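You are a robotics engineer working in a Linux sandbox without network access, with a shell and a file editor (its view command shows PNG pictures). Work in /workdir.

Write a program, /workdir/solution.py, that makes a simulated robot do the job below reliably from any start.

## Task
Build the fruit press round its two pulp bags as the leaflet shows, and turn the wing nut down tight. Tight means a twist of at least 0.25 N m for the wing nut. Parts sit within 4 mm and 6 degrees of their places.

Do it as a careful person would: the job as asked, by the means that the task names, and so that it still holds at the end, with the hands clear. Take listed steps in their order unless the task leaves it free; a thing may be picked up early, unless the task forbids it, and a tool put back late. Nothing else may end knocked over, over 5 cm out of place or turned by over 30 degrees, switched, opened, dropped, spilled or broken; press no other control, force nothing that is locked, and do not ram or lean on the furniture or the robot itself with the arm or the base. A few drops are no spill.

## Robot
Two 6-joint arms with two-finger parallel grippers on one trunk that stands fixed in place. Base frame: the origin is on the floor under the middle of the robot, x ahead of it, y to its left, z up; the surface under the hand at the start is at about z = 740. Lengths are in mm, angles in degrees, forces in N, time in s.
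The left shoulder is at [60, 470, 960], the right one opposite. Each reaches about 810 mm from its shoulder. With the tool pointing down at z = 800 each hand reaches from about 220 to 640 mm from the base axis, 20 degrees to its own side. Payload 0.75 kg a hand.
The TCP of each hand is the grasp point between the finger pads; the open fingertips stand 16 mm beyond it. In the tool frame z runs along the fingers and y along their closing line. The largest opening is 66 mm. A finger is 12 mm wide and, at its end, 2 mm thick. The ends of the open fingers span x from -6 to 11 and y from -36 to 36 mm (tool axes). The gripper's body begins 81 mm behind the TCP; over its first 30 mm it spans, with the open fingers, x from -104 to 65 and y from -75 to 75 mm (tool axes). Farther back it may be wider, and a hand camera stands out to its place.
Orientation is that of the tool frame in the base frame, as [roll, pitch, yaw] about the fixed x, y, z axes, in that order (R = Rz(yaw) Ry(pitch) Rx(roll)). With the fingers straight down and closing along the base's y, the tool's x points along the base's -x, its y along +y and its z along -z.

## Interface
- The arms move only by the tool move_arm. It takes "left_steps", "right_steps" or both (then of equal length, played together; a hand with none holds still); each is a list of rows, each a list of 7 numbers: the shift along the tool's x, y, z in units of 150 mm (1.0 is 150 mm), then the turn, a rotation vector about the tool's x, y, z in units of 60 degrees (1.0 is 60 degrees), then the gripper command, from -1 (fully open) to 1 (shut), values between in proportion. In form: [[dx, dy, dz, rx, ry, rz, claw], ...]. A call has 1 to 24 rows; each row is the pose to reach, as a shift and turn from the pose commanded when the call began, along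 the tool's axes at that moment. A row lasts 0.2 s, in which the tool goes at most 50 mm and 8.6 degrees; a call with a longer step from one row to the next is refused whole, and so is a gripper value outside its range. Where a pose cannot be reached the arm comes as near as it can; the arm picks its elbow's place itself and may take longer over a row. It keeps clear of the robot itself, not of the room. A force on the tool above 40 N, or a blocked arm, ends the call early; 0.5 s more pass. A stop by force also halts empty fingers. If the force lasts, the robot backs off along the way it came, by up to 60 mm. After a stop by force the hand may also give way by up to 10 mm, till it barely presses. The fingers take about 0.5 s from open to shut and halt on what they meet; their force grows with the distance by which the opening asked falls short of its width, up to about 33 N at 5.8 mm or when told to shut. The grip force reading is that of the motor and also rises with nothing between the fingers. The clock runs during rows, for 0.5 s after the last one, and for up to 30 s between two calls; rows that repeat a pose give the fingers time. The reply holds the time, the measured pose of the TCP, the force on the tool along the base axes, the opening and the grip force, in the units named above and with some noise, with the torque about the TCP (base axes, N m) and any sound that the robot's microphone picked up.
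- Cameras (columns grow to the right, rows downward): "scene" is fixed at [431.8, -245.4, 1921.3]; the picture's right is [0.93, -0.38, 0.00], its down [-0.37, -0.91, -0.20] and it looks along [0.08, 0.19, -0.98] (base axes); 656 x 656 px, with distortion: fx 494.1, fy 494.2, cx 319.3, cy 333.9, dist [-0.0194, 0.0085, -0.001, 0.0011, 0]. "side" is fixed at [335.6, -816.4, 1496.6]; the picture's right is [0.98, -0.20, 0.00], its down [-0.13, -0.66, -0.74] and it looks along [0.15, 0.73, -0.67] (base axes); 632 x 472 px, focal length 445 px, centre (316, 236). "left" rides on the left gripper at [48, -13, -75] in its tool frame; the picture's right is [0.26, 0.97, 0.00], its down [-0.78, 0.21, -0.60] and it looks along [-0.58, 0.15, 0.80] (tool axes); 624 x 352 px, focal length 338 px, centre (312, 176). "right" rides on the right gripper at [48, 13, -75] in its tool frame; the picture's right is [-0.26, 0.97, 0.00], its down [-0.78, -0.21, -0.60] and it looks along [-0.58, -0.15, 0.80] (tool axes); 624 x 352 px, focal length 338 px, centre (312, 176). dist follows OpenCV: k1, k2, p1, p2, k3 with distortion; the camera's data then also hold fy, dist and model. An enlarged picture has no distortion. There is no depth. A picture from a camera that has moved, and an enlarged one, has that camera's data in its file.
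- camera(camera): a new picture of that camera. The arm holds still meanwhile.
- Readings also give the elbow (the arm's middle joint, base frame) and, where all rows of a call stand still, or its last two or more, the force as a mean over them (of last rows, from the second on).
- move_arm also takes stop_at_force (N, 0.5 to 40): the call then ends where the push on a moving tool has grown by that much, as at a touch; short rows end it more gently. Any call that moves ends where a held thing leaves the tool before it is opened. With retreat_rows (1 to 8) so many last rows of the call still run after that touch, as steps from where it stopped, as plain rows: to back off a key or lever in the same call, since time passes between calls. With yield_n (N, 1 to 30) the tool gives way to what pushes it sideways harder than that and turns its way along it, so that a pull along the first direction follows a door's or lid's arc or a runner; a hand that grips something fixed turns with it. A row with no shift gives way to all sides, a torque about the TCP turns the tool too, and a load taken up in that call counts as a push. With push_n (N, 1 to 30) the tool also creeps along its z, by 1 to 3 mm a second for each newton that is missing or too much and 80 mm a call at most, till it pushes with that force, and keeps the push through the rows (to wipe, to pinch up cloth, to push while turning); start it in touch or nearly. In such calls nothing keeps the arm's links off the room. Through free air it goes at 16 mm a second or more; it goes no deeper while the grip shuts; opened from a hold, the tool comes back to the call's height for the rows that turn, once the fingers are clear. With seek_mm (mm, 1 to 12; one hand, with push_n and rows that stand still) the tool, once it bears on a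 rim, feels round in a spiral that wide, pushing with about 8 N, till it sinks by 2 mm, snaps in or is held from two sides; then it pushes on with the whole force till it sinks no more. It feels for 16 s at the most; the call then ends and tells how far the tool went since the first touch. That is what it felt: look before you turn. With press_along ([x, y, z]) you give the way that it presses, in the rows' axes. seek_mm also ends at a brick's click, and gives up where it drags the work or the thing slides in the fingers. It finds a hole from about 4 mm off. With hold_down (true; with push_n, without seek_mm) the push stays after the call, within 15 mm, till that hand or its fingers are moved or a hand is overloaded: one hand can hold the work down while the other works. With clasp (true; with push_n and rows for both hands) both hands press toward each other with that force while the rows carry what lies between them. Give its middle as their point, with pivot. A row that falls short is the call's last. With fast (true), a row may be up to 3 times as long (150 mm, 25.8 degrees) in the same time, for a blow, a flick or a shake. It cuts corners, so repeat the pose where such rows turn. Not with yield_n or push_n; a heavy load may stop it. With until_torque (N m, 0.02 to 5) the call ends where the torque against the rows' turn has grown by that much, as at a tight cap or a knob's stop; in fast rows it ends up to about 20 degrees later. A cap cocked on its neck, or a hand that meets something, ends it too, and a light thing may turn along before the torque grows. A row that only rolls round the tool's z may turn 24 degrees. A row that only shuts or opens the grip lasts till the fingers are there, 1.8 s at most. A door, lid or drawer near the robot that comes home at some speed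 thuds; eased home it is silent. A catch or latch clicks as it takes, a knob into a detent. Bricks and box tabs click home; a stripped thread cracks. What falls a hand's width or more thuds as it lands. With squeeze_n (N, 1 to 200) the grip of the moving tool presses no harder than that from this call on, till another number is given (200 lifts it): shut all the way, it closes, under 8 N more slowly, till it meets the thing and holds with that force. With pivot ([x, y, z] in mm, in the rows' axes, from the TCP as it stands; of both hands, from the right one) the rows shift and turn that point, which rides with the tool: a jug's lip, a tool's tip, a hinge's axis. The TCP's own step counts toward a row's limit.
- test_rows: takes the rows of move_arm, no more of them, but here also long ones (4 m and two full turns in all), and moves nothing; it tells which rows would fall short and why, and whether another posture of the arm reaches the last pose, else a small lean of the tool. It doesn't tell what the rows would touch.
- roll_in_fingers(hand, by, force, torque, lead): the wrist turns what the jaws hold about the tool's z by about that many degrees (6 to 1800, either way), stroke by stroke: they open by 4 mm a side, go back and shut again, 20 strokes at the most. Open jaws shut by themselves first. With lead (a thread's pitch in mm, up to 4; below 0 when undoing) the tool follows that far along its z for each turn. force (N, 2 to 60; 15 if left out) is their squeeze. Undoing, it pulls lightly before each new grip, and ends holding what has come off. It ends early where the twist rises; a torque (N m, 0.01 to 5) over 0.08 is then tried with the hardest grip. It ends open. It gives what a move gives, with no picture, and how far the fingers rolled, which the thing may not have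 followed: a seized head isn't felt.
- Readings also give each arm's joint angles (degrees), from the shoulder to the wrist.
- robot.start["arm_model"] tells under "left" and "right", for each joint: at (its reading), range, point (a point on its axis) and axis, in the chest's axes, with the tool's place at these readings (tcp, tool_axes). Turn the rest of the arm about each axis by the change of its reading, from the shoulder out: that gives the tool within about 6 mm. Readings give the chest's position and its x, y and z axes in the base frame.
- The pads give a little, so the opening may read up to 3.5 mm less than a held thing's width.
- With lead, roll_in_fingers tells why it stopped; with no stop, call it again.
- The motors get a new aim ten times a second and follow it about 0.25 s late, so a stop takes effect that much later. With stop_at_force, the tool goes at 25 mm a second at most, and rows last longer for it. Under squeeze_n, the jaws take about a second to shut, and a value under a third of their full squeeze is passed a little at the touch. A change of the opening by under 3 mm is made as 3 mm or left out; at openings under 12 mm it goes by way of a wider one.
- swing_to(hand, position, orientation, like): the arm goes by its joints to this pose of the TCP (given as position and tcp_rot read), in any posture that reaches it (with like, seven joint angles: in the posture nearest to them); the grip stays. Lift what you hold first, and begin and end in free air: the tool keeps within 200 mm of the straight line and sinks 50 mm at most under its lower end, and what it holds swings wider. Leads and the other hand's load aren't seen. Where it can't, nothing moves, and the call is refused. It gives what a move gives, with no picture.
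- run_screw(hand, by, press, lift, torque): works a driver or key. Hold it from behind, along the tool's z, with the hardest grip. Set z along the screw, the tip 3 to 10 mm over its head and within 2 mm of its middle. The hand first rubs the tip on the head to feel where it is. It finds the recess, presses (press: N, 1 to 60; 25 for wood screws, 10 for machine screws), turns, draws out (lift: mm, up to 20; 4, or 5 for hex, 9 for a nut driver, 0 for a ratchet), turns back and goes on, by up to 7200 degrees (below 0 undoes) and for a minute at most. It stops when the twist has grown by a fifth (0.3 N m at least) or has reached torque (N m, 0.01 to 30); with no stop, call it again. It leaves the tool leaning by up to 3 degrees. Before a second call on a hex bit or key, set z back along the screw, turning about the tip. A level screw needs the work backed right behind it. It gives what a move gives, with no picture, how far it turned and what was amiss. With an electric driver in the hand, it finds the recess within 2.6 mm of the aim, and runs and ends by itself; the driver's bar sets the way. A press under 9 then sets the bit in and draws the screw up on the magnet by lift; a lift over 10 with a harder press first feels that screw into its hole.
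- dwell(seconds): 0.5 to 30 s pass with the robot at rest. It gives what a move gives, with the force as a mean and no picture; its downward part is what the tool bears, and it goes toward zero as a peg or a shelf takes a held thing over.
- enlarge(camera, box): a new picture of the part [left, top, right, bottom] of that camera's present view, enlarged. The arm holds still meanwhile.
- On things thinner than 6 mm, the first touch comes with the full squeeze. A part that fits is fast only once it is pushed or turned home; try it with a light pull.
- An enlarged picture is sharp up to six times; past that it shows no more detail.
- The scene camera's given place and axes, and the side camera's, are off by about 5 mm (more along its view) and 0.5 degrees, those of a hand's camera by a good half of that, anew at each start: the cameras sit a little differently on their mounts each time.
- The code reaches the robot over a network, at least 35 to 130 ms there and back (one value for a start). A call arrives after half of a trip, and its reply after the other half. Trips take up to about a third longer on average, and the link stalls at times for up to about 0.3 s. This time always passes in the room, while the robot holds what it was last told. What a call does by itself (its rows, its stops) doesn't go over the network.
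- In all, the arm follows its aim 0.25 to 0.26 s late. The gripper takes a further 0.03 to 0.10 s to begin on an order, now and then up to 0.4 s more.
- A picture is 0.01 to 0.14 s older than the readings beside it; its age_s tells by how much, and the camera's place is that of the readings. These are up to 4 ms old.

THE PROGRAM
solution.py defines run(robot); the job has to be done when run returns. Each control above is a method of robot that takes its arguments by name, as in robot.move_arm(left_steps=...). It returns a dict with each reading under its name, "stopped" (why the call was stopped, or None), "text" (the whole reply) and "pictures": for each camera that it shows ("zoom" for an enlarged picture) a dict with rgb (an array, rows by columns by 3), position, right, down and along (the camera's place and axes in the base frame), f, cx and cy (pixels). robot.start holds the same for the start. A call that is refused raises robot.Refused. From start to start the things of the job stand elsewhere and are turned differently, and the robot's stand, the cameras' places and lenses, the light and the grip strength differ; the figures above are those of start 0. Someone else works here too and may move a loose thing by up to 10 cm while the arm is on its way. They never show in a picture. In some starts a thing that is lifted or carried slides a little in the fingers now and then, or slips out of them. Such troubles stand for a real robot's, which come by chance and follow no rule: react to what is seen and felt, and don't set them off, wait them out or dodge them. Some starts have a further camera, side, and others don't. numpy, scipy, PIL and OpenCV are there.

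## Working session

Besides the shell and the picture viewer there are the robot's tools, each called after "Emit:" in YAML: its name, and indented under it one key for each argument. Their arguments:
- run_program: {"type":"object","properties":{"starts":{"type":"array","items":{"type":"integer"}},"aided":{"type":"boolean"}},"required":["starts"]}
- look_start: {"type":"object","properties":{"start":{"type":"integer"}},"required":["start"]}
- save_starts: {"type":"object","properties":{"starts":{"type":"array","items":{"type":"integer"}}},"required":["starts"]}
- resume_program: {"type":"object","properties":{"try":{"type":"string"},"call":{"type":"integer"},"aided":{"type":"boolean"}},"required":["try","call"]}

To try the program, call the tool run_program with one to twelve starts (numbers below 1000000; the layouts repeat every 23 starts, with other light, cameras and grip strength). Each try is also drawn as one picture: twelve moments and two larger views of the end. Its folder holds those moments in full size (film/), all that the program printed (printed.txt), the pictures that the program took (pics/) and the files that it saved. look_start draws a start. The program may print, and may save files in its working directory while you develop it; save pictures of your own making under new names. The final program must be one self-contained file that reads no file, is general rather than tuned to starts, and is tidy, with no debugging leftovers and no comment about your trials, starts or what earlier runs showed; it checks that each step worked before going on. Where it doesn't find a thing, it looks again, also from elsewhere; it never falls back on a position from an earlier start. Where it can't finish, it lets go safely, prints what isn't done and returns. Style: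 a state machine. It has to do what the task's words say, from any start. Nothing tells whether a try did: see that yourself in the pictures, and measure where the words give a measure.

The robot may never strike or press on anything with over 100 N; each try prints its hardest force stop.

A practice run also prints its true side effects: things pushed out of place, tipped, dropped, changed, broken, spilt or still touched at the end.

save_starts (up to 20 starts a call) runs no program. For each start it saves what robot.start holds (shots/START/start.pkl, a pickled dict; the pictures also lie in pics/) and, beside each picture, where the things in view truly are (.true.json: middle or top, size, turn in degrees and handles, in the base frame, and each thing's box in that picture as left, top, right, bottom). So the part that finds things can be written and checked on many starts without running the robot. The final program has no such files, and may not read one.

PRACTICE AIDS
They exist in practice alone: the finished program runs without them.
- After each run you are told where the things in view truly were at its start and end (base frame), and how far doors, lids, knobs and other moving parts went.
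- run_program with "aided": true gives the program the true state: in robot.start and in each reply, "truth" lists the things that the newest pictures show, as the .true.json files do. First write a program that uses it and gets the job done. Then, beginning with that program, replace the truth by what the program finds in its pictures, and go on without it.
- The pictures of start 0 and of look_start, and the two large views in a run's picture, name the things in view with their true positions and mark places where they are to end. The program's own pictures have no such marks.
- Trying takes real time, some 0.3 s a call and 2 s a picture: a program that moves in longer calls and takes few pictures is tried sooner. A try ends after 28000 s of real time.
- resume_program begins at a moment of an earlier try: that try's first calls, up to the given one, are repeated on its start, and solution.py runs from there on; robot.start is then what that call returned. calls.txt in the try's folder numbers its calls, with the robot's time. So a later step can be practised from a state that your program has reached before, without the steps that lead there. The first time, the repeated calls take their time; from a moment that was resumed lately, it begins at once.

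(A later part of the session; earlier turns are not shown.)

```bash
cd /workdir && cat src/60_cell.py src/70_skills.py
```

```text
# ---------------------------------------------------------------- the bench as the robot knows it

# Where the left camera looks at the bench from, and at what (base frame); the right one mirrors it.
LOOKOUTS = np.array([
    [(400, 170, 1090), (540, 20, 800)], [(500, 270, 1050), (540, 50, 790)], [(300, 120, 1030), (470, 40, 780)],
    [(400, 290, 1050), (370, 100, 755)], [(330, 260, 1050), (400, 420, 755)], [(470, 330, 1050), (610, 450, 755)],
    [(540, 400, 1030), (630, 220, 755)]], float)
UNKNOWN = Solids.box((-300, 400), (-620, 620), (TABLE, 890))


class Cell:
    """The two arms, the scene camera, and the parts that lie loose or are built in, the base first."""

    def __init__(self, robot):
        self.robot, self.arms = robot, [Arm(robot, hand) for hand in HANDS]
        self.loose, self.built, self.stands = [], [Part(BASE, np.eye(4))], RACK_SOLID
        self.scene = self.close_up = None

    @property
    def press(self):
        return self.built[0].pose

    @property
    def cover(self):
        return RACK_SOLID + bodies(self.built)

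    def other(self, arm):
        return self.arms[arm is self.arms[0]]

    def obstacles(self, but=None):
        return self.stands + bodies(part for part in self.loose + self.built if part is not but)

    # Moving

    def go(self, arm, q, extra=Solids()):
        """Swings an arm to the readings q, clear of everything; tells whether there was a way."""
        other = self.other(arm)
        extra = extra + other.solids() + (other.held.solids if other.load else Solids())
        stops = route(arm, q, self.obstacles() + GROUND + extra)
        if stops:
            arm.swing(*stops)
        return stops is not None

    def park(self, arm, extra=Solids()):
        if np.abs(arm.q - PARKED).max() > 4 and not self.go(arm, PARKED, extra):
            raise Trouble(f"the {arm.hand} arm has no way back")

    def travel(self, arm, q, later=(), extra=Solids()):
        """Swings an arm to the readings q; parks the other if it is in the way of this or of later postures."""
        other = self.other(arm)
        if arm.room(np.array([q, *later]), other.solids()).min() < 25 or not self.go(arm, q, extra):
            self.park(other, extra)
            if not self.go(arm, q, extra):
                raise Trouble(f"the {arm.hand} arm finds no way to its work")

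    # Looking

    def zoom(self, point, half, cover=Solids()):
        """An enlarged view from the scene camera that reaches half mm to each side of a point."""
        whole = self.robot.start["pictures"]["scene"]
        local = apply(inv(self.scene), point[None])[0] / [1, 1, whole["f"]]
        half, size = half / local[2], np.array(whole["rgb"].shape[1::-1])
        middle = np.clip(local[:2] / local[2] + (whole["cx"], whole["cy"]), half, size - half)
        picture = self.robot.enlarge(camera="scene", box=[*map(float, middle - half), *map(float, middle + half)])
        view = View.of(picture["pictures"]["zoom"], self.scene, cover)
        view.doubt = spread([0.6, 0.6, 1.5, 0.03, 0.03, 0.1])
        return view

    def find_press(self):
        """Clears the view and sets up the world frame."""
        for arm in self.arms:
            arm.swing(PARKED)
        height, width = self.robot.start["pictures"]["scene"]["rgb"].shape[:2]
        picture = self.robot.enlarge(camera="scene", box=[0, 0, width, height])["pictures"]["zoom"]
        base = find_kit(picture)
        self.scene, self.stands = base @ camera_pose(picture), RACK_SOLID + TRUNK.at(base)
        for arm in self.arms:
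            arm.calibration.base = base

    def overhead(self):
        tiles = [self.zoom(np.array([x, y, MAT]), 205) for y in (-420, -140, 140, 420) for x in (-130, 120)]
        top = View.overhead(tiles, (-300, 290), (-640, 640))
        before, top.doubt = top.T, spread([12, 12, 8, 0.5, 0.5, 0.6])
        if not locate_camera(top, self.built):
            raise Trouble("the scene camera does not show the press clearly")
        self.scene = top.T @ inv(before) @ self.scene
        return top

    def press_zoom(self, cover):
        """An enlarged view of the press. The first places that view for good; later ones follow the press
        if it has been pushed."""
        view = self.zoom(890 * Z, 140, cover)
        if not self.close_up:
            locate_camera(view, self.built)
            self.close_up = view.T, view.doubt
        view.T, view.doubt = self.close_up[0], np.zeros((6, 6))
        for sigma, coarse in ((1.5, (3, 2)), (18, (16, 10, 6, 3, 2))):
            fit = Fit(BASE.edges, self.press, [view], self.press, spread([sigma, sigma, 0.01, 0.01, 0.01, sigma / 2]),
                      bodies(self.built[1:]), BASE.core).solve(coarse, count=240, keep=2)
            if fit.count < 40 or fit.quality > 0.7:
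                break
        if fit.count >= 40 and fit.quality > 0.7 and np.linalg.norm(fit.d) > 0.7:
            push = fit.pose @ inv(self.press)
            for part in self.built:
                part.pose = push @ part.pose
        view.doubt = self.close_up[1]
        return view

    def look_round(self, arm, offset):
        """Views of the arm's half of the bench; each calibrates the arm further."""
        views, missed = [], []
        near = np.array(list(itertools.product((0, -35, -70), (0, 35, -35), (0, -30))), float)
        for eye, target in apply(arm.calibration.base, (LOOKOUTS + [offset, 0 * offset]) * [1, SIDE[arm.hand], 1]):
            q = viewpoint(arm, eye + near, target, lambda place: -np.linalg.norm(place - eye) / 25, self.obstacles() + UNKNOWN)
            if q is not None and self.go(arm, q, UNKNOWN):
                arm.glide(arm.calibration.tool(q) @ shift(4 * Z))
                views.append(arm.picture())
                missed += [views[-1]] * (not arm.calibrate(views[-1], self.built))
        self.park(arm, UNKNOWN)
        for view in missed:
            arm.calibrate(view, self.built)
        if len(arm.calibration.sightings) < 3:
            raise Trouble(f"the {arm.hand} camera does not show the press clearly")
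        return views

    def survey(self, offset):
        """Finds all the loose parts anew; offset shifts the places that the hands look from."""
        for arm in self.arms:
            self.park(arm)
        if self.close_up:
            self.press_zoom(Solids())
        top = self.overhead()
        if not self.close_up:
            self.press_zoom(Solids())
        views = [view for arm in self.arms for view in self.look_round(arm, offset)]
        finder = Finder(top, views, self.built)
        self.loose = [part for kind in KINDS
                      for part in finder.find(kind, kind.count - sum(part.kind is kind for part in self.built))]

    def watch(self, arm, points, cover, keep_off):
        """Brings an arm's camera to where it sees most of some points, well clear of keep_off."""
        target, elevations = points.mean(0), np.radians([25, 40, 55, 70])
        ways = (AROUND[:, None] * np.cos(elevations)[:, None] + np.outer(np.sin(elevations), Z)).reshape(-1, 3)

        def worth(eye):
            return (12 * (1 - cover.hide(points, eye).mean()) - np.linalg.norm(eye - target) / 40
                    - 4 * abs(unit(eye - target)[2] - 0.7))

        q = viewpoint(arm, target + np.vstack([200 * ways, 260 * ways, 330 * ways]), target, worth,
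                      self.obstacles() + keep_off, 1.5)
        if q is not None:
            arm.set_jaws(FULL_OPENING)
            if self.go(arm, q):
                arm.glide(arm.calibration.tool(q) @ shift(3 * Z))

    def press_views(self, load=Solids()):
        """Views of the press from all cameras that face it, placed by the fixed things in them."""
        views = [self.press_zoom(Solids.union(arm.solids() for arm in self.arms).grown(2) + load)]
        views[0].cover = Solids.union(arm.solids() for arm in self.arms).grown(2)
        for arm in self.arms:
            camera = arm.tool @ arm.calibration.mount
            if angle_between(camera[:3, 2], 900 * Z - camera[:3, 3]) < 75 and arm.q[1] > PARKED[1] + 5:
                views.append(arm.picture(self.other(arm).solids()))
                arm.calibrate(views[-1], self.built, load)
        return views

    def measure(self, part, views, frame, sigmas, wide, cover):
        """The part as the views show it. Beforehand it is known to within sigmas along a frame's axes;
        if it does not show there, it is sought within wide."""
        def fit(scatter, coarse, count):
            return Fit(part.kind.edges, part.pose, views, frame, spread(scatter), cover, part.kind.core).solve(coarse, count=count)

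        best = fit(sigmas, (4, 3, 2), 240)
        if best.quality < 0.66 and best.count > 8:
            far = fit(wide, (10, 6, 4, 3, 2), 960)
            best = far if far.quality > best.quality + 0.06 else best
        return Part(part.kind, best.pose, best.quality)


# ---------------------------------------------------------------- handling parts

CLEAR_FIT = 0.5
# How far off a part may be at first and at worst: on the bench, in the other hand, in the jaws, in the press.
ON_BENCH = (2.5, 2.5, 2, 2.5, 2.5, 3), (10, 10, 4, 6, 6, 12)
OFFERED = (2, 2, 2, 2.5, 2.5, 2.5), (6, 6, 6, 10, 10, 10)
IN_JAWS = (2.5, 1.5, 2.5, 3, 4, 3), (7, 3, 7, 9, 18, 9)
JUST_SEEN = (1.5, 1.5, 1.5, 1.5, 2, 1.5), (5, 3, 5, 5, 15, 5)
IN_PLACE = (2, 2, 2, 2, 2, 3), (7, 7, 14, 10, 10, 10)


def check_hold(arm):
    """Makes sure that the jaws stand as wide as the part that they should hold."""
    if not -7 < arm.opening - arm.width < 9:
        kind = arm.load.kind
        arm.hold(None)
        raise Trouble(f"the {kind.name} is not in the {arm.hand} hand")


def take(cell, taking, sigmas, cover):
    """From the outer end of its way in, an arm closes in on the part, looking as it goes, and grips it."""
    arm, part, views = taking.arm, taking.part, []
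    guess, obstacles = Part(part.kind, part.pose), cell.obstacles(part)
    for offset in taking.way.shifts[::-1]:
        arm.glide(shift(offset) @ taking.tool)
        views.append(arm.picture(cover))
        views[-1].doubt = Calibration.SCATTER
        seen = cell.measure(guess, views, shift(guess.middle), *sigmas, obstacles)
        if seen.quality > CLEAR_FIT:
            part.pose = seen.pose
    if seen.quality < CLEAR_FIT:
        raise Trouble(f"the {part.kind.name} is not where it was")
    if (obstacles + cover).gap(hand_points(taking.tool, taking.opening), HAND_BALLS[:, 3], 0).min() < -4:
        raise Trouble(f"the {part.kind.name} lies otherwise than it seemed")
    arm.glide(taking.tool, pace=10)
    arm.settle(taking.tool, PAD, 1.5, 2)
    grasp = inv(part.pose) @ arm.tool
    arm.set_jaws(0)
    arm.width = taking.width
    arm.hold(Part(part.kind, inv(grasp)))
    check_hold(arm)


def look_in_hand(cell, arm, grasp, cover=Solids()):
    """Finds how the load sits in the jaws, which may have squared it to a grasp."""
    view = arm.picture(cover)
    view.doubt = np.zeros((6, 6))
    guesses = [arm.held, Part(arm.load.kind, arm.tool @ inv(grasp))]
    seen = max((cell.measure(guess, [view], arm.tool @ shift(PAD), *IN_JAWS, Solids()) for guess in guesses),
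               key=lambda part: part.quality)
    arm.load.pose = inv(arm.tool) @ (seen if seen.quality > CLEAR_FIT else guesses[1]).pose


def back_off(cell, arm, liked, extra=Solids()):
    """Moves an arm, with its load, out of a tight spot."""
    way = way_out(arm, arm.tool, arm.q, arm.opening, cell.obstacles() + extra, liked, arm.load)
    arm.glide(*(way.outward(arm.tool) if way else [shift(50 * unit(liked[0])) @ arm.tool]))


def pick(cell, taking):
    arm = taking.arm
    arm.set_jaws(taking.opening)
    cell.travel(arm, taking.way.q[-1], taking.way.q)
    take(cell, taking, ON_BENCH, cell.other(arm).solids())
    cell.loose.remove(taking.part)
    back_off(cell, arm, [Z])
    check_hold(arm)
    look_in_hand(cell, arm, taking.grasp)


def hand_over(cell, giver, q, taking):
    """The giver holds its load out at the readings q, and the other arm takes it."""
    taker = taking.arm
    if giver.room(q, taker.solids()) < 25:
        cell.park(taker)
    cell.travel(giver, q)
    giver.glide(giver.calibration.tool(q))
    check_hold(giver)
    taking.part.pose = giver.held.pose
    taker.set_jaws(taking.opening)
    if not cell.go(taker, taking.way.q[-1]):
        raise Trouble(f"the {taker.hand} arm finds no way to the other hand")
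    try:
        take(cell, taking, OFFERED, giver.solids())
    finally:
        giver.load.pose = inv(giver.tool) @ taking.part.pose
    giver.hold(None)
    giver.set_jaws(giver.width + 2 * STAND_OFF)
    back_off(cell, giver, backward(giver.tool)[1:], taker.solids() + taker.held.solids)
    check_hold(taker)
    taker.glide(taker.tool)
    look_in_hand(cell, taker, taking.grasp, giver.solids())


def measure_load(cell, arm, sigmas):
    """Finds the load next to the press, so that the arm's readings tell where it is."""
    check_hold(arm)
    views = cell.press_views(arm.held.solids)
    seen = cell.measure(arm.held, views, arm.tool @ shift(PAD), *sigmas, cell.cover)
    if seen.quality < CLEAR_FIT:
        raise Trouble(f"the {seen.kind.name} does not show clearly in the hand")
    arm.load.pose = inv(arm.tool) @ seen.pose


def let_go(arm, putting):
    arm.hold(None)
    arm.set_jaws(arm.width + 2 * LET_GO)
    arm.glide(*putting.way_back.outward(arm.tool))


def put(cell, arm, job, putting):
    """Sets the load into its place, trying again where it catches, and lets it go; gives the part in its place."""
    kind, other, place = job.kind, cell.other(arm), inv(cell.press) @ putting.goal
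    foot = -np.ptp(apply(place, kind.corners)[:, 2]) / 2 * place[2, :3]

    def tool_at(height, offset=0.0):
        return shift(height * Z + offset) @ cell.press @ place @ inv(arm.load.pose)

    def load_point(point):
        return apply(arm.load.pose, point[None])[0]

    sweep = [*putting.way_in.q, *putting.way_back.q]
    poised = Part(kind, shift(job.poised * Z) @ putting.goal)
    cell.travel(arm, putting.way_in.q[-1], sweep)
    edges = poised.edges.points
    cell.watch(other, edges[np.argsort(edges[:, 2])[:2 * len(edges) // 3]][::2],
               cell.cover + arm.solids(arm.joints(tool_at(job.poised), sweep[0])),
               Solids.union(arm.solids(q) for q in sweep) + poised.solids + arm.held.solids)
    arm.glide(tool_at(job.poised + 4, putting.way_in.shifts[1]))
    planned = arm.load.pose
    measure_load(cell, arm, IN_JAWS)
    if np.linalg.norm(twist(inv(planned) @ arm.load.pose)) > 10:
        raise Trouble(f"the {kind.name} has moved in the hand")
    arm.glide(tool_at(job.poised + 4, putting.way_in.shifts[0]), tool_at(job.poised + 4))
    first = max(job.entry - 12, putting.drop)
    for attempt in range(6):
        measure_load(cell, arm, JUST_SEEN)
        dither = 0.4 * attempt * heading(137 * attempt)
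        arm.glide(tool_at(job.poised, dither))
        arm.settle(tool_at(job.poised, dither), load_point(foot), job.play)
        heights = np.linspace(first, putting.drop, 1 + int(np.ceil((first - putting.drop) / 45)))
        if all(arm.lower(tool_at(height, dither), load_point(foot)) for height in heights):
            measure_load(cell, arm, JUST_SEEN)
            miss = arm.miss(tool_at(putting.drop), load_point(foot))
            if miss[2] < 4 and np.hypot(*miss[:2]) < 4:
                let_go(arm, putting)
                return Part(kind, cell.press @ place)
        arm.glide(tool_at(job.poised + 4), free=False)
    raise Trouble(f"the {kind.name} does not go into its place")


def lay_down(cell, arm):
    """Lays the load on a free spot of the bench."""
    job = laying(arm, arm.load.kind, cell.obstacles())
    putting = plan_putting(arm, arm.load, arm.width, job, cell.obstacles())
    if not putting:
        raise Trouble(f"the {job.kind.name} cannot be laid down as it is held")
    tool = putting.goal @ inv(arm.load.pose)
    cell.travel(arm, putting.way_in.q[-1], putting.way_in.q)
    poised = shift(job.poised * Z) @ tool
    arm.glide(*putting.way_in.outward(poised)[::-1], poised)
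    arm.lower(shift(putting.drop * Z) @ tool, PAD)
    cell.loose.append(Part(job.kind, shift(putting.goal[2, 3] * Z - arm.held.middle[2] * Z) @ arm.held.pose))
    let_go(arm, putting)


def inspect(cell, part):
    """The part as it sits at or near its place in the press."""
    place = inv(cell.press) @ part.pose
    views = cell.press_views(part.solids)
    part.pose = cell.press @ place
    return cell.measure(part, views, shift(part.middle), *IN_PLACE, cell.cover)
```

```bash
cd /workdir && cat src/30_vision.py src/35_finder.py
```

```text
# ---------------------------------------------------------------- pictures

MIX = np.array([[0.33, 0.34, 0.33], [1.2, -1.2, 0], [0, 0.7, -0.7]], np.float32)


def shades(colours):
    """Log brightness, redness and yellowness; a change of light or colour cast only shifts them."""
    return np.log(colours) @ MIX.T


def edginess(slope):
    return slope ** 2 / (slope ** 2 + 0.03 ** 2)


def camera_pose(picture):
    u, _, v = np.linalg.svd(np.column_stack([picture[k] for k in ("right", "down", "along")]))
    return pose(u @ v, picture["position"])


class View:
    """A picture with its camera's pose in the world, that pose's covariance, and the robot's bodies that cover it."""
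    BINS = 8

    def __init__(self, image, T, focal, centre, cover=Solids()):
        self.image, self.T, self.focal, self.cover = image, T, focal, cover
        self.doubt = np.zeros((6, 6))
        self.centre = np.asarray(centre, float)
        self.size = np.array(image.shape[1::-1])
        self.maps = {}

    @classmethod
    def of(cls, picture, T, cover=Solids()):
        image = cv2.GaussianBlur(picture["rgb"].astype(np.float32), (0, 0), 0.7) + 12
        return cls(image, T, picture["f"], (picture["cx"] - 0.5, picture["cy"] - 0.5), cover)

    @classmethod
    def overhead(cls, views, xs, ys, scale=1.3):
        """Pictures taken from one spot, joined into one that looks straight down on a part of the bench."""
        T = pose(np.diag([1, -1, -1]), views[0].eye)
        size = (int((xs[1] - xs[0]) * scale), int((ys[1] - ys[0]) * scale))
        focal = scale * (T[2, 3] - MAT)
        centre = (scale * (T[0, 3] - xs[0]), scale * (ys[1] - T[1, 3]))
        joined = cls(np.zeros((size[1], size[0], 3), np.float32), T, focal, centre, views[0].cover)
        filled = np.zeros(size[::-1], bool)
        for view in views:
            H = joined.lens @ T[:3, :3].T @ view.T[:3, :3] @ np.linalg.inv(view.lens)
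            image = cv2.warpPerspective(view.image, H, size, borderMode=cv2.BORDER_REPLICATE)
            inside = np.pad(np.ones(view.size[::-1] - 6, np.uint8), 3)
            inside = cv2.warpPerspective(inside, H, size, flags=cv2.INTER_NEAREST) > 0
            shared = inside & filled
            if shared.sum() > 500:
                image *= np.median((joined.image[shared] / image[shared])[::7], axis=0)
            joined.image[inside & ~filled] = image[inside & ~filled]
            filled |= inside
        joined.image[~filled] = joined.image[filled][::50].mean(0)
        return joined

    @property
    def eye(self):
        return self.T[:3, 3]

    @property
    def lens(self):
        return np.array([[self.focal, 0, self.centre[0]], [0, self.focal, self.centre[1]], [0, 0, 1]])

    def project(self, points):
        local = (points - self.eye) @ self.T[:3, :3]
        return self.focal * local[..., :2] / np.maximum(local[..., 2:], 1e-3) + self.centre

    def on_level(self, pixels, height):
        """The points at a height that the pixels show."""
        rays = np.concatenate([(pixels - self.centre) / self.focal, np.ones(pixels.shape[:-1] + (1,))], -1)
        rays = rays @ self.T[:3, :3].T
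        return self.eye + rays * ((height - self.eye[2]) / rays[..., 2])[..., None]

    def inside(self, pixels, border=3):
        return ((pixels > border) & (pixels < self.size - 1 - border)).all(-1)

    def sees(self, point, cover=Solids()):
        return self.inside(self.project(point)) and not (self.cover + cover).hide(point[None], self.eye)[0]

    def wood(self):
        """The redness and yellowness of the bench's wood in this picture."""
        tints = shades(self.image[::8, ::8]).reshape(-1, 3)[:, 1:]
        return np.median(tints[tints[:, 1] > np.percentile(tints[:, 1], 60)], axis=0)

    def shown(self, edges, cover=Solids()):
        """Which of the edges (world frame) are in the picture and not hidden."""
        good = edges.facing(self.eye) & self.inside(self.project(edges.points))
        good[good] = ~(self.cover + cover).hide(edges.points[good], self.eye)
        return good

    def colours(self, points):
        pixels = np.clip(self.project(points).round().astype(int), 0, self.size - 1)
        return shades(self.image[pixels[..., 1], pixels[..., 0]])

    def edge_map(self, level):
        """Edge strength for each direction, shrunk by 2 ** level and widened by one of its cells."""
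        if not self.maps:
            image = cv2.transform(cv2.log(self.image), MIX)
            gx, gy = (cv2.Sobel(image, -1, i, 1 - i, scale=1 / 8) for i in (1, 0))
            xx, xy, yy = (cv2.GaussianBlur(cv2.transform(m, np.ones((1, 3), np.float32)), (0, 0), 0.8)
                          for m in (gx * gx, gx * gy, gy * gy))
            slope = np.sqrt(cv2.magnitude(xx - yy, 2 * xy))
            across = cv2.phase(xx - yy, 2 * xy) / 2
            v, u = np.indices(slope.shape, np.float32)
            du, dv = np.cos(across), np.sin(across)
            crest = (slope > 0.008) & (slope >= np.maximum(cv2.remap(slope, u + du, v + dv, cv2.INTER_LINEAR),
                                                           cv2.remap(slope, u - du, v - dv, cv2.INTER_LINEAR)))
            off = np.abs((across[crest][:, None] * self.BINS / np.pi - np.arange(self.BINS)) % self.BINS
                         - self.BINS / 2)
            thin = np.zeros(slope.shape + (self.BINS,), np.uint8)
            thin[crest] = 255 * edginess(slope[crest])[:, None] * np.clip(2.4 - 2 * off, 0, 1)
            self.maps["thin"] = thin
        if level not in self.maps:
            cell = 2 ** level
            pooled = cv2.dilate(self.maps["thin"], np.ones((cell, cell)), anchor=(0, 0))[::cell, ::cell]
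            wide = cv2.dilate(pooled, np.ones((3, 3)))
            soft = cv2.addWeighted(wide, 0.75, cv2.blur(wide, (3, 3)), 0.25, 0)
            self.maps[level] = cv2.addWeighted(soft, 1.0, cv2.blur(wide, (11, 11)), -0.5, 0)
        return self.maps[level]

    def trace(self, edges, poses, own_side):
        """Column, row and direction of each stretch at each pose, and whether it shows."""
        P = (self.lens @ (inv(self.T) @ poses)[:, :3]).astype(np.float32)
        u, v, w = (P[:, :, :3] @ edges.points.T.astype(np.float32) + P[:, :, 3:]).swapaxes(0, 1)
        du, dv, dw = (P[:, :, :3] @ edges.halves.T.astype(np.float32)).swapaxes(0, 1)
        w = np.maximum(w, 1e-3)
        u, v = u / w, v / w
        way = np.rint(np.arctan2(dv - v * dw, du - u * dw) * (self.BINS / np.pi)).astype(int) % self.BINS
        facing = edges.facing(apply(inv(poses), self.eye[None])[:, 0]) if own_side else np.ones(u.shape, bool)
        return u, v, way, facing

    def rate(self, edges, poses, slack, own_side=False):
        """Summed edge strength and number of stretches for each pose of the edges, to within slack mm."""
        depth = np.linalg.norm(apply(poses[0], edges.points).mean(0) - self.eye)
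        level = int(np.clip(round(np.log2(slack * self.focal / depth / 1.5)), 0, 4))
        u, v, way, good = self.trace(edges, poses, own_side)
        good &= (u > 0) & (v > 0) & (u < self.size[0] - 1) & (v < self.size[1] - 1)
        u, v = ((c * good + 0.5).astype(int) >> level for c in (u, v))
        return (self.edge_map(level)[v, u, way] * good).sum(1) / 255, good.sum(1)

    def scan(self, edges, poses, most, known=Solids(), level=2, tile=48):
        """Slides the edges, in each of the poses, over this overhead view; gives the best matches.
        Edges of known bodies count little."""
        cell, pad, height = 2 ** level, 160 >> level, poses[0, 2, 3]
        table = self.edge_map(level)
        rows, columns = table.shape[:2]
        places = self.on_level((np.mgrid[:columns, :rows].T + 0.5) * cell - 0.5, height)
        table = table >> 2 * self.covered(known, cell)[:rows, :columns, None]
        planes = np.pad(np.moveaxis(table, 2, 0), ((0, 1), (pad, pad + tile), (pad, pad + tile)))
        windows = np.lib.stride_tricks.sliding_window_view(np.ascontiguousarray(planes), (tile, tile), (1, 2))
        best, which = np.zeros((2, rows + tile, columns + tile), np.float32)
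        for row, column in itertools.product(range(0, rows, tile), range(0, columns, tile)):
            middle = np.minimum([row + tile // 2, column + tile // 2], [rows - 1, columns - 1])
            u, v, way, good = self.trace(edges, shift(places[tuple(middle)] * [1, 1, 0]) @ poses, True)
            pick = np.argsort(~good, axis=1, kind="stable")[:, :good.sum(1).max()]
            u, v, way, good = (np.take_along_axis(a, pick, 1) for a in (u, v, way, good))
            u, v = ((c + 0.5).astype(int) >> level for c in (u, v))
            total = windows[np.where(good, way, self.BINS), v - middle[0] + row + pad,
                            u - middle[1] + column + pad].sum(1, dtype=np.uint16)
            score = total / (255 * good.sum(1) + 500).astype(np.float32)[:, None, None]
            best[row:row + tile, column:column + tile] = score.max(0)
            which[row:row + tile, column:column + tile] = score.argmax(0)
        smooth = cv2.GaussianBlur(best[:rows, :columns], (0, 0), 0.7)
        v, u = np.nonzero((smooth == cv2.dilate(smooth, np.ones((5, 5)))) & (smooth > 0.12))
        order = np.argsort(-smooth[v, u])[:most]
        v, u = v[order], u[order]
        return shift(places[v, u] * [1, 1, 0]) @ poses[which[v, u].astype(int)]

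    def covered(self, solids, cell):
        """A mask, shrunk by cell, of what the bodies cover in the picture."""
        mask = np.zeros(self.size[::-1] // cell + 1, np.uint8)
        for corners in solids.corners:
            outline = cv2.convexHull(np.rint((self.project(corners) + 0.5) / cell - 0.5).astype(np.int32))
            cv2.fillConvexPoly(mask, outline, 1)
        return cv2.dilate(mask, np.ones((3, 3)))

    def probe(self, edges, slack):
        """For each stretch (world frame): its normal in the picture, the offset in pixels of the likeliest
        edge along that normal, and how clear that edge is."""
        middle = self.project(edges.points)
        half = self.project(edges.points + edges.halves) - middle
        normal = unit(half[:, ::-1] * [1, -1])
        slack = np.maximum(slack * self.focal / np.linalg.norm(edges.points - self.eye, axis=1), 1.0)[:, None]
        reach = int(min(2.2 * slack.max(), 30)) + 2
        steps = np.arange(-reach, reach + 1.0)
        grid = (middle[:, None, None] + np.linspace(-0.7, 0.7, 4)[:, None, None] * half[:, None, None]
                + steps[:, None] * normal[:, None, None]).astype(np.float32).reshape(len(middle), -1, 2)
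        strip = cv2.remap(self.image, grid, None, cv2.INTER_LINEAR, borderMode=cv2.BORDER_REPLICATE)
        strip = strip.reshape(len(middle), 4, -1, 3).sum(1)
        change = (strip[:, 2:] - strip[:, :-2]) / strip.mean(1, keepdims=True) @ MIX.T
        slope = np.sqrt(np.einsum("ijk,ijk->ij", change, change)) / 2
        low, mid, high = slope[:, :-2], slope[:, 1:-1], slope[:, 2:]
        offset = steps[2:-2] + np.clip((high - low) / (4 * mid - 2 * low - 2 * high + 1e-9), -0.5, 0.5)
        clear = edginess(mid) * ((mid >= low) & (mid >= high))
        best = np.arange(len(middle)), (clear * mid ** 0.25 * np.exp(-0.5 * (offset / slack) ** 2)).argmax(1)
        return normal, offset[best], clear[best] * np.exp(-0.5 * (offset[best] / slack[:, 0]) ** 2)


class Fit:
    """Moves a set of edges until they lie on the edges in some views.

    The pose is frame @ motion(d) @ inv(frame) @ start, where d has the given covariance beforehand.
    """

    def __init__(self, edges, start, views, frame, covariance, cover=Solids(), body=Solids()):
        self.edges, self.views, self.frame, self.covariance = edges, views, frame, covariance
        self.cover, self.body = cover, body
        self.local = inv(frame) @ start
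        self.prior = np.linalg.inv(covariance)
        self.d, self.information = np.zeros(6), np.zeros((6, 6))
        self.support = self.count = 0.0

    @property
    def pose(self):
        return self.frame @ motion(self.d) @ self.local

    @property
    def quality(self):
        return self.support / (self.count + 2)

    @property
    def merit(self):
        return self.support - 0.25 * self.count - 0.3 * self.d @ self.prior @ self.d

    @property
    def doubt(self):
        """The covariance of d that is left after the fit."""
        return np.linalg.inv(self.information + self.prior)

    def seen(self, least=3):
        T = self.pose
        placed, cover = self.edges.at(T), self.cover + self.body.at(T)
        pairs = [(view, self.edges[view.shown(placed, cover)]) for view in self.views]
        return [(view, edges) for view, edges in pairs if len(edges) >= least]

    def search(self, slacks, count=600, keep=4):
        """Random trials that close in on the best poses; gives a few distinct values of d."""
        random = np.random.default_rng(0)
        root = np.linalg.cholesky(self.covariance)
        seen = [(view, edges[::1 + len(edges) // 160]) for view, edges in self.seen()]
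        total = sum(len(edges) for _, edges in seen) + 1
        trials = np.vstack([np.linalg.solve(root, self.d), random.normal(size=(3 * count, 6))])
        for slack, scatter in zip(slacks, (0.4, 0.25, 0.15, 0.08, 0.05)):
            poses = self.frame @ motion(trials @ root.T) @ self.local
            score = sum((view.rate(edges, poses, slack)[0] / total for view, edges in seen),
                        -0.003 * (trials ** 2).sum(1))
            elite = trials[np.argsort(-score)[:24]]
            trials = np.vstack([elite, np.repeat(elite, count // 24, 0)])
            trials[24:] += scatter * random.normal(size=trials[24:].shape) * (random.random(trials[24:].shape) < 0.6)
        places = apply(self.frame @ motion(elite @ root.T) @ self.local, self.edges.points[::7])
        chosen = []
        for i, place in enumerate(places):
            if all(np.abs(place - places[j]).max() > 2 * slacks[-1] for j in chosen):
                chosen.append(i)
        return elite[chosen[:keep]] @ root.T

    def linearise(self, view, edges, d, slack):
        """The normal equations for one view, with its summed edge strength."""
        F = self.frame @ motion(d)
        placed = edges.at(F @ self.local)
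        normal, offset, weight = view.probe(placed, slack)
        ray = (placed.points - view.eye) @ view.T[:3, :3]
        scale = view.focal / ray[:, 2]
        push = np.c_[normal, -(normal * ray[:, :2]).sum(1) / ray[:, 2]] @ view.T[:3, :3].T * scale[:, None]
        push, lever = push @ self.frame[:3, :3], (placed.points - F[:3, 3]) @ self.frame[:3, :3]
        J = np.hstack([push, np.radians(np.cross(lever, push))])
        weighted = J.T * (weight / (0.5 ** 2 + (0.25 * scale) ** 2) / 4)
        return weighted @ J, weighted @ offset, weight.sum()

    def refine(self, slacks):
        """Gauss-Newton steps on the offsets to the nearest edges, with a search width for each step.
        Each view may stray from the others as far as its camera's pose is in doubt."""
        strays = {view: np.zeros(6) for view in self.views}
        doubts = {view: carried(view.doubt, inv(self.frame) @ view.T) for view in self.views}
        for step, slack in enumerate(slacks):
            if step % 3 == 0:
                seen = self.seen()
            terms, self.support, self.count = {}, 0.0, sum(len(edges) for _, edges in seen)
            for view, edges in seen:
                H, g, support = self.linearise(view, edges, self.d + strays[view], slack)
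                K = np.linalg.inv(np.eye(6) + H @ doubts[view])
                terms[view] = K @ H, K @ (g + H @ strays[view])
                self.support += support
            self.information = sum((H for H, _ in terms.values()), np.zeros((6, 6)))
            change = np.linalg.solve(self.information + self.prior, sum(g for _, g in terms.values()) - self.prior @ self.d)
            self.d = self.d + change
            strays.update({view: doubts[view] @ (g - H @ change) for view, (H, g) in terms.items()})
        return self

    def solve(self, coarse, fine=(3, 2, 1.4, 1, 0.7, 0.5, 0.5), count=600, keep=4):
        """Searches coarsely, refines each find, and keeps the best."""
        results = []
        for self.d in [self.d, *self.search(coarse, count, keep)]:
            self.refine(fine)
            results.append((self.merit, self.d, self.information, self.support, self.count))
        _, self.d, self.information, self.support, self.count = max(results, key=lambda r: r[0])
        return self

    def shake(self, rounds=4):
        """Tries poses that the edges hardly tell from this one, and keeps the best."""
        values, vectors = np.linalg.eigh(self.doubt)
        best = (self.merit, self.d, self.information, self.support, self.count)
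        for i, step in itertools.islice(itertools.product((5, 4, 3), (-12, 12)), rounds):
            self.d = best[1] + step * np.sqrt(values[i]) * vectors[:, i]
            self.refine((2.5, 2, 1.4, 1, 0.7, 0.5))
            if self.merit > best[0]:
                best = (self.merit, self.d, self.information, self.support, self.count)
        _, self.d, self.information, self.support, self.count = best
        return self


def locate_camera(view, built, cover=Solids()):
    """Corrects a view's pose by the bench and the base, the first of the built parts; gives the fit,
    or None if it is not clear."""
    doubt, view.doubt = view.doubt, np.zeros((6, 6))
    covariance = 2 * doubt + spread([0.7] * 3 + [0.2] * 3)
    reach = np.linalg.norm(view.eye - MAT * Z)
    blur = np.sqrt(np.trace(covariance[:3, :3]) + np.trace(covariance[3:, 3:]) * (np.radians(reach) / 2) ** 2)
    fit = Fit(BENCH_EDGES + built[0].edges, np.eye(4), [view], view.T, covariance, cover + bodies(built[1:]),
              BENCH.grown(-0.8) + built[0].core)
    if blur > 8:
        fit.solve([s for s in (12, 8, 5, 3, 2) if s < blur], (4, 3, 2, 2, 1.4, 1, 1, 0.7, 0.5), 1200, 8).shake()
    else:
        fit.solve((3, 2), count=240, keep=2)
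    if fit.quality < 0.6 or fit.count < 25:
        view.doubt = doubt
        return None
    view.T, view.doubt = inv(fit.pose) @ view.T, fit.doubt
    return fit


def find_kit(picture):
    """The base frame's pose in the world, from a picture of the scene camera."""
    view = View.overhead([View.of(picture, camera_pose(picture))], (150, 1000), (-800, 800), 0.7)
    rim = Edges.union(Edges.wall(circle(radius, 40), 0, 0, "top", 20) for radius in (104, 69))
    centres = view.scan(rim, shift([812 * Z]), 5, level=0, tile=200)[:, :3, 3] * [1, 1, 0]
    poses = (shift(centres)[:, None] @ turn(Z, np.arange(0, 360, 1.0))).reshape(-1, 4, 4)
    if not len(poses):
        raise Trouble("the press is not in view")
    marks = BENCH_EDGES + BASE.edges
    return inv(poses[view.rate(marks[marks.first[:, 2] > 0.9][::3], poses, 4)[0].argmax()])


# ---------------------------------------------------------------- finding the parts

def on_bench(points):
    return (points[..., 0] > -262) & (points[..., 0] < 300) & (np.abs(points[..., 1]) < 590)


def fit_part(kind, T, views, cover, sigmas=(3, 3, 3, 5, 5, 4), coarse=(4, 3, 2)):
    views = [view for view in views if view.inside(view.project(T[:3, 3]), -60)]
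    return Fit(kind.edges, T, views, shift(T[:3, 3]), spread(sigmas), cover, kind.core).solve(coarse, count=200, keep=2)


def tinted(part, views, cover):
    """The share of a part's faces that show its colour."""
    points, normals = apply(part.pose, part.kind.points), part.kind.normals @ part.pose[:3, :3].T
    cover, matches = cover + part.solids.grown(-1), [[False]]
    for view in views:
        good = ((unit(view.eye - points) * normals).sum(1) > 0.3) & view.inside(view.project(points))
        good[good] = ~(view.cover + cover).hide(points[good], view.eye)
        matches.append(part.kind.matches(view, points[good]))
    return np.concatenate(matches).mean()


class Finder:
    """Explains the edges in an overhead view and some close views by parts, one after the other."""
    SURE, LIKELY = 0.57, 0.44

    def __init__(self, top, views, parts):
        self.top, self.views, self.parts = top, [top, *views], []
        self.solids = Solids()
        self.claimed = [np.zeros(view.size[::-1], np.uint8) for view in self.views]
        self.claim(BENCH_EDGES + TABLE_EDGES, bodies(parts))
        for part in parts:
            self.accept(part)

    def claim(self, edges, cover):
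        for view, mask in zip(self.views, self.claimed):
            shown = edges[view.shown(edges, (RACK_SOLID + cover).grown(-1))]
            ends = view.project(shown.points[:, None] + shown.halves[:, None] * [[1], [-1]])
            cv2.polylines(mask, ends.round().astype(np.int32), False, 1, 3)

    def accept(self, part):
        self.parts.append(part)
        self.solids += part.solids
        self.claim(part.edges, self.solids)

    def oddness(self, kind, poses):
        """By how many mm a part would sink into the bench, or float over what it might lie on."""
        points = apply(poses, kind.outline)
        gap = BENCH.distance(points, 30).min(-1)
        return np.maximum(-gap - 1, 0) + 0.5 * np.maximum(np.minimum(gap, self.solids.distance(points, 30).min(-1)) - 1, 0)

    def guesses(self, kind, most):
        """Likely poses of a kind of part, the best first."""
        top, known, random = self.top, RACK_SOLID + self.solids, np.random.default_rng(0)
        turns = turn(Z, np.arange(0, 360 if len(kind.twins) == 2 else 180, 7.5))[:1 if kind is HOOP else None]
        edges = kind.edges[random.permutation(len(kind.edges))[:70]]
        results = []
        for order, rest in enumerate(kind.rests):
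            if rest[2, 3] > MAT + 55:
                found = top.scan(kind.edges, turns @ rest, 4 * most, level=1, tile=64)
                scatter, heights = [2, 2, 0, 1, 1, 9], [0, -12]
            else:
                found = top.scan(kind.edges, turns @ rest, most, known)
                scatter, heights = [1.5, 1.5, 0, 7, 7, 3], [0, -12, 0, -5, 10, -12, -3, 24, 5, 16]
            for T in found[on_bench(found[:, :3, 3])]:
                if kind.matches(top, apply(T, kind.points[::6])).mean() < 0.3:
                    continue
                ray = (top.eye - T[:3, 3]) / (top.eye - T[:3, 3])[2]
                change = random.normal(size=(80, 6)) * scatter * (random.random((80, 6)) < 0.45)
                change[:10] = 0
                change[:, :3] += np.outer(np.resize(heights, 80), ray)
                trials = shift(T[:3, 3]) @ motion(change) @ pose(T[:3, :3])
                views = [view for view in self.views if view is top or view.sees(T[:3, 3], self.parts[0].solids)]
                support, count = np.sum([view.rate(edges, trials, 3, True) for view in views], axis=0)
                score = support / (count + 15) - 0.012 * self.oddness(kind, trials) - 0.01 * order
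                results.append((score.max(), trials[score.argmax()]))
        return [T for _, T in sorted(results, key=lambda result: -result[0])]

    def judge(self, part):
        """How well a part explains edges that nothing else does; zero if it cannot be there."""
        cover = RACK_SOLID + self.solids
        if (BENCH + self.solids).distance(part.points, 0).clip(-6, -2).mean() < -2.25:
            return 0.0
        if tinted(part, self.views, cover) < 0.55:
            return 0.0
        edges, support, count = part.edges, 0.0, 15.0
        for view, mask in zip(self.views, self.claimed):
            shown = edges[view.shown(edges, cover + part.core)]
            if len(shown):
                u, v = view.project(shown.points).round().astype(int).T
                weight = 1 - 0.9 * mask[v, u]
                support, count = support + weight @ view.probe(shown, 0.7)[2], count + weight.sum()
        return support / count - 0.01 * self.oddness(part.kind, part.pose)

    def find(self, kind, wanted):
        """Up to so many more parts of a kind."""
        before, doubtful = len(self.parts), []
        for T in self.guesses(kind, 12 + 3 * wanted):
            if len(self.parts) - before == wanted or len(doubtful) > 4 + wanted:
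                break
            hidden = self.solids.grown(3).hide(apply(T, kind.points[::4]), self.top.eye).mean()
            if hidden > 0.75 or ((BENCH + self.parts[0].solids).distance(apply(T, kind.points), 0) < -4).mean() > 0.3:
                continue
            part = Part(kind, fit_part(kind, T, self.views, RACK_SOLID + self.solids).pose)
            part.quality = self.judge(part)
            (self.accept if part.quality > self.SURE else doubtful.append)(part)
        while doubtful and len(self.parts) - before < wanted:
            for part in doubtful:
                part.quality = self.judge(part)
            doubtful = sorted((part for part in doubtful if part.quality > self.LIKELY), key=lambda part: part.quality)
            if doubtful:
                self.accept(doubtful.pop())
        return self.parts[before:]
```

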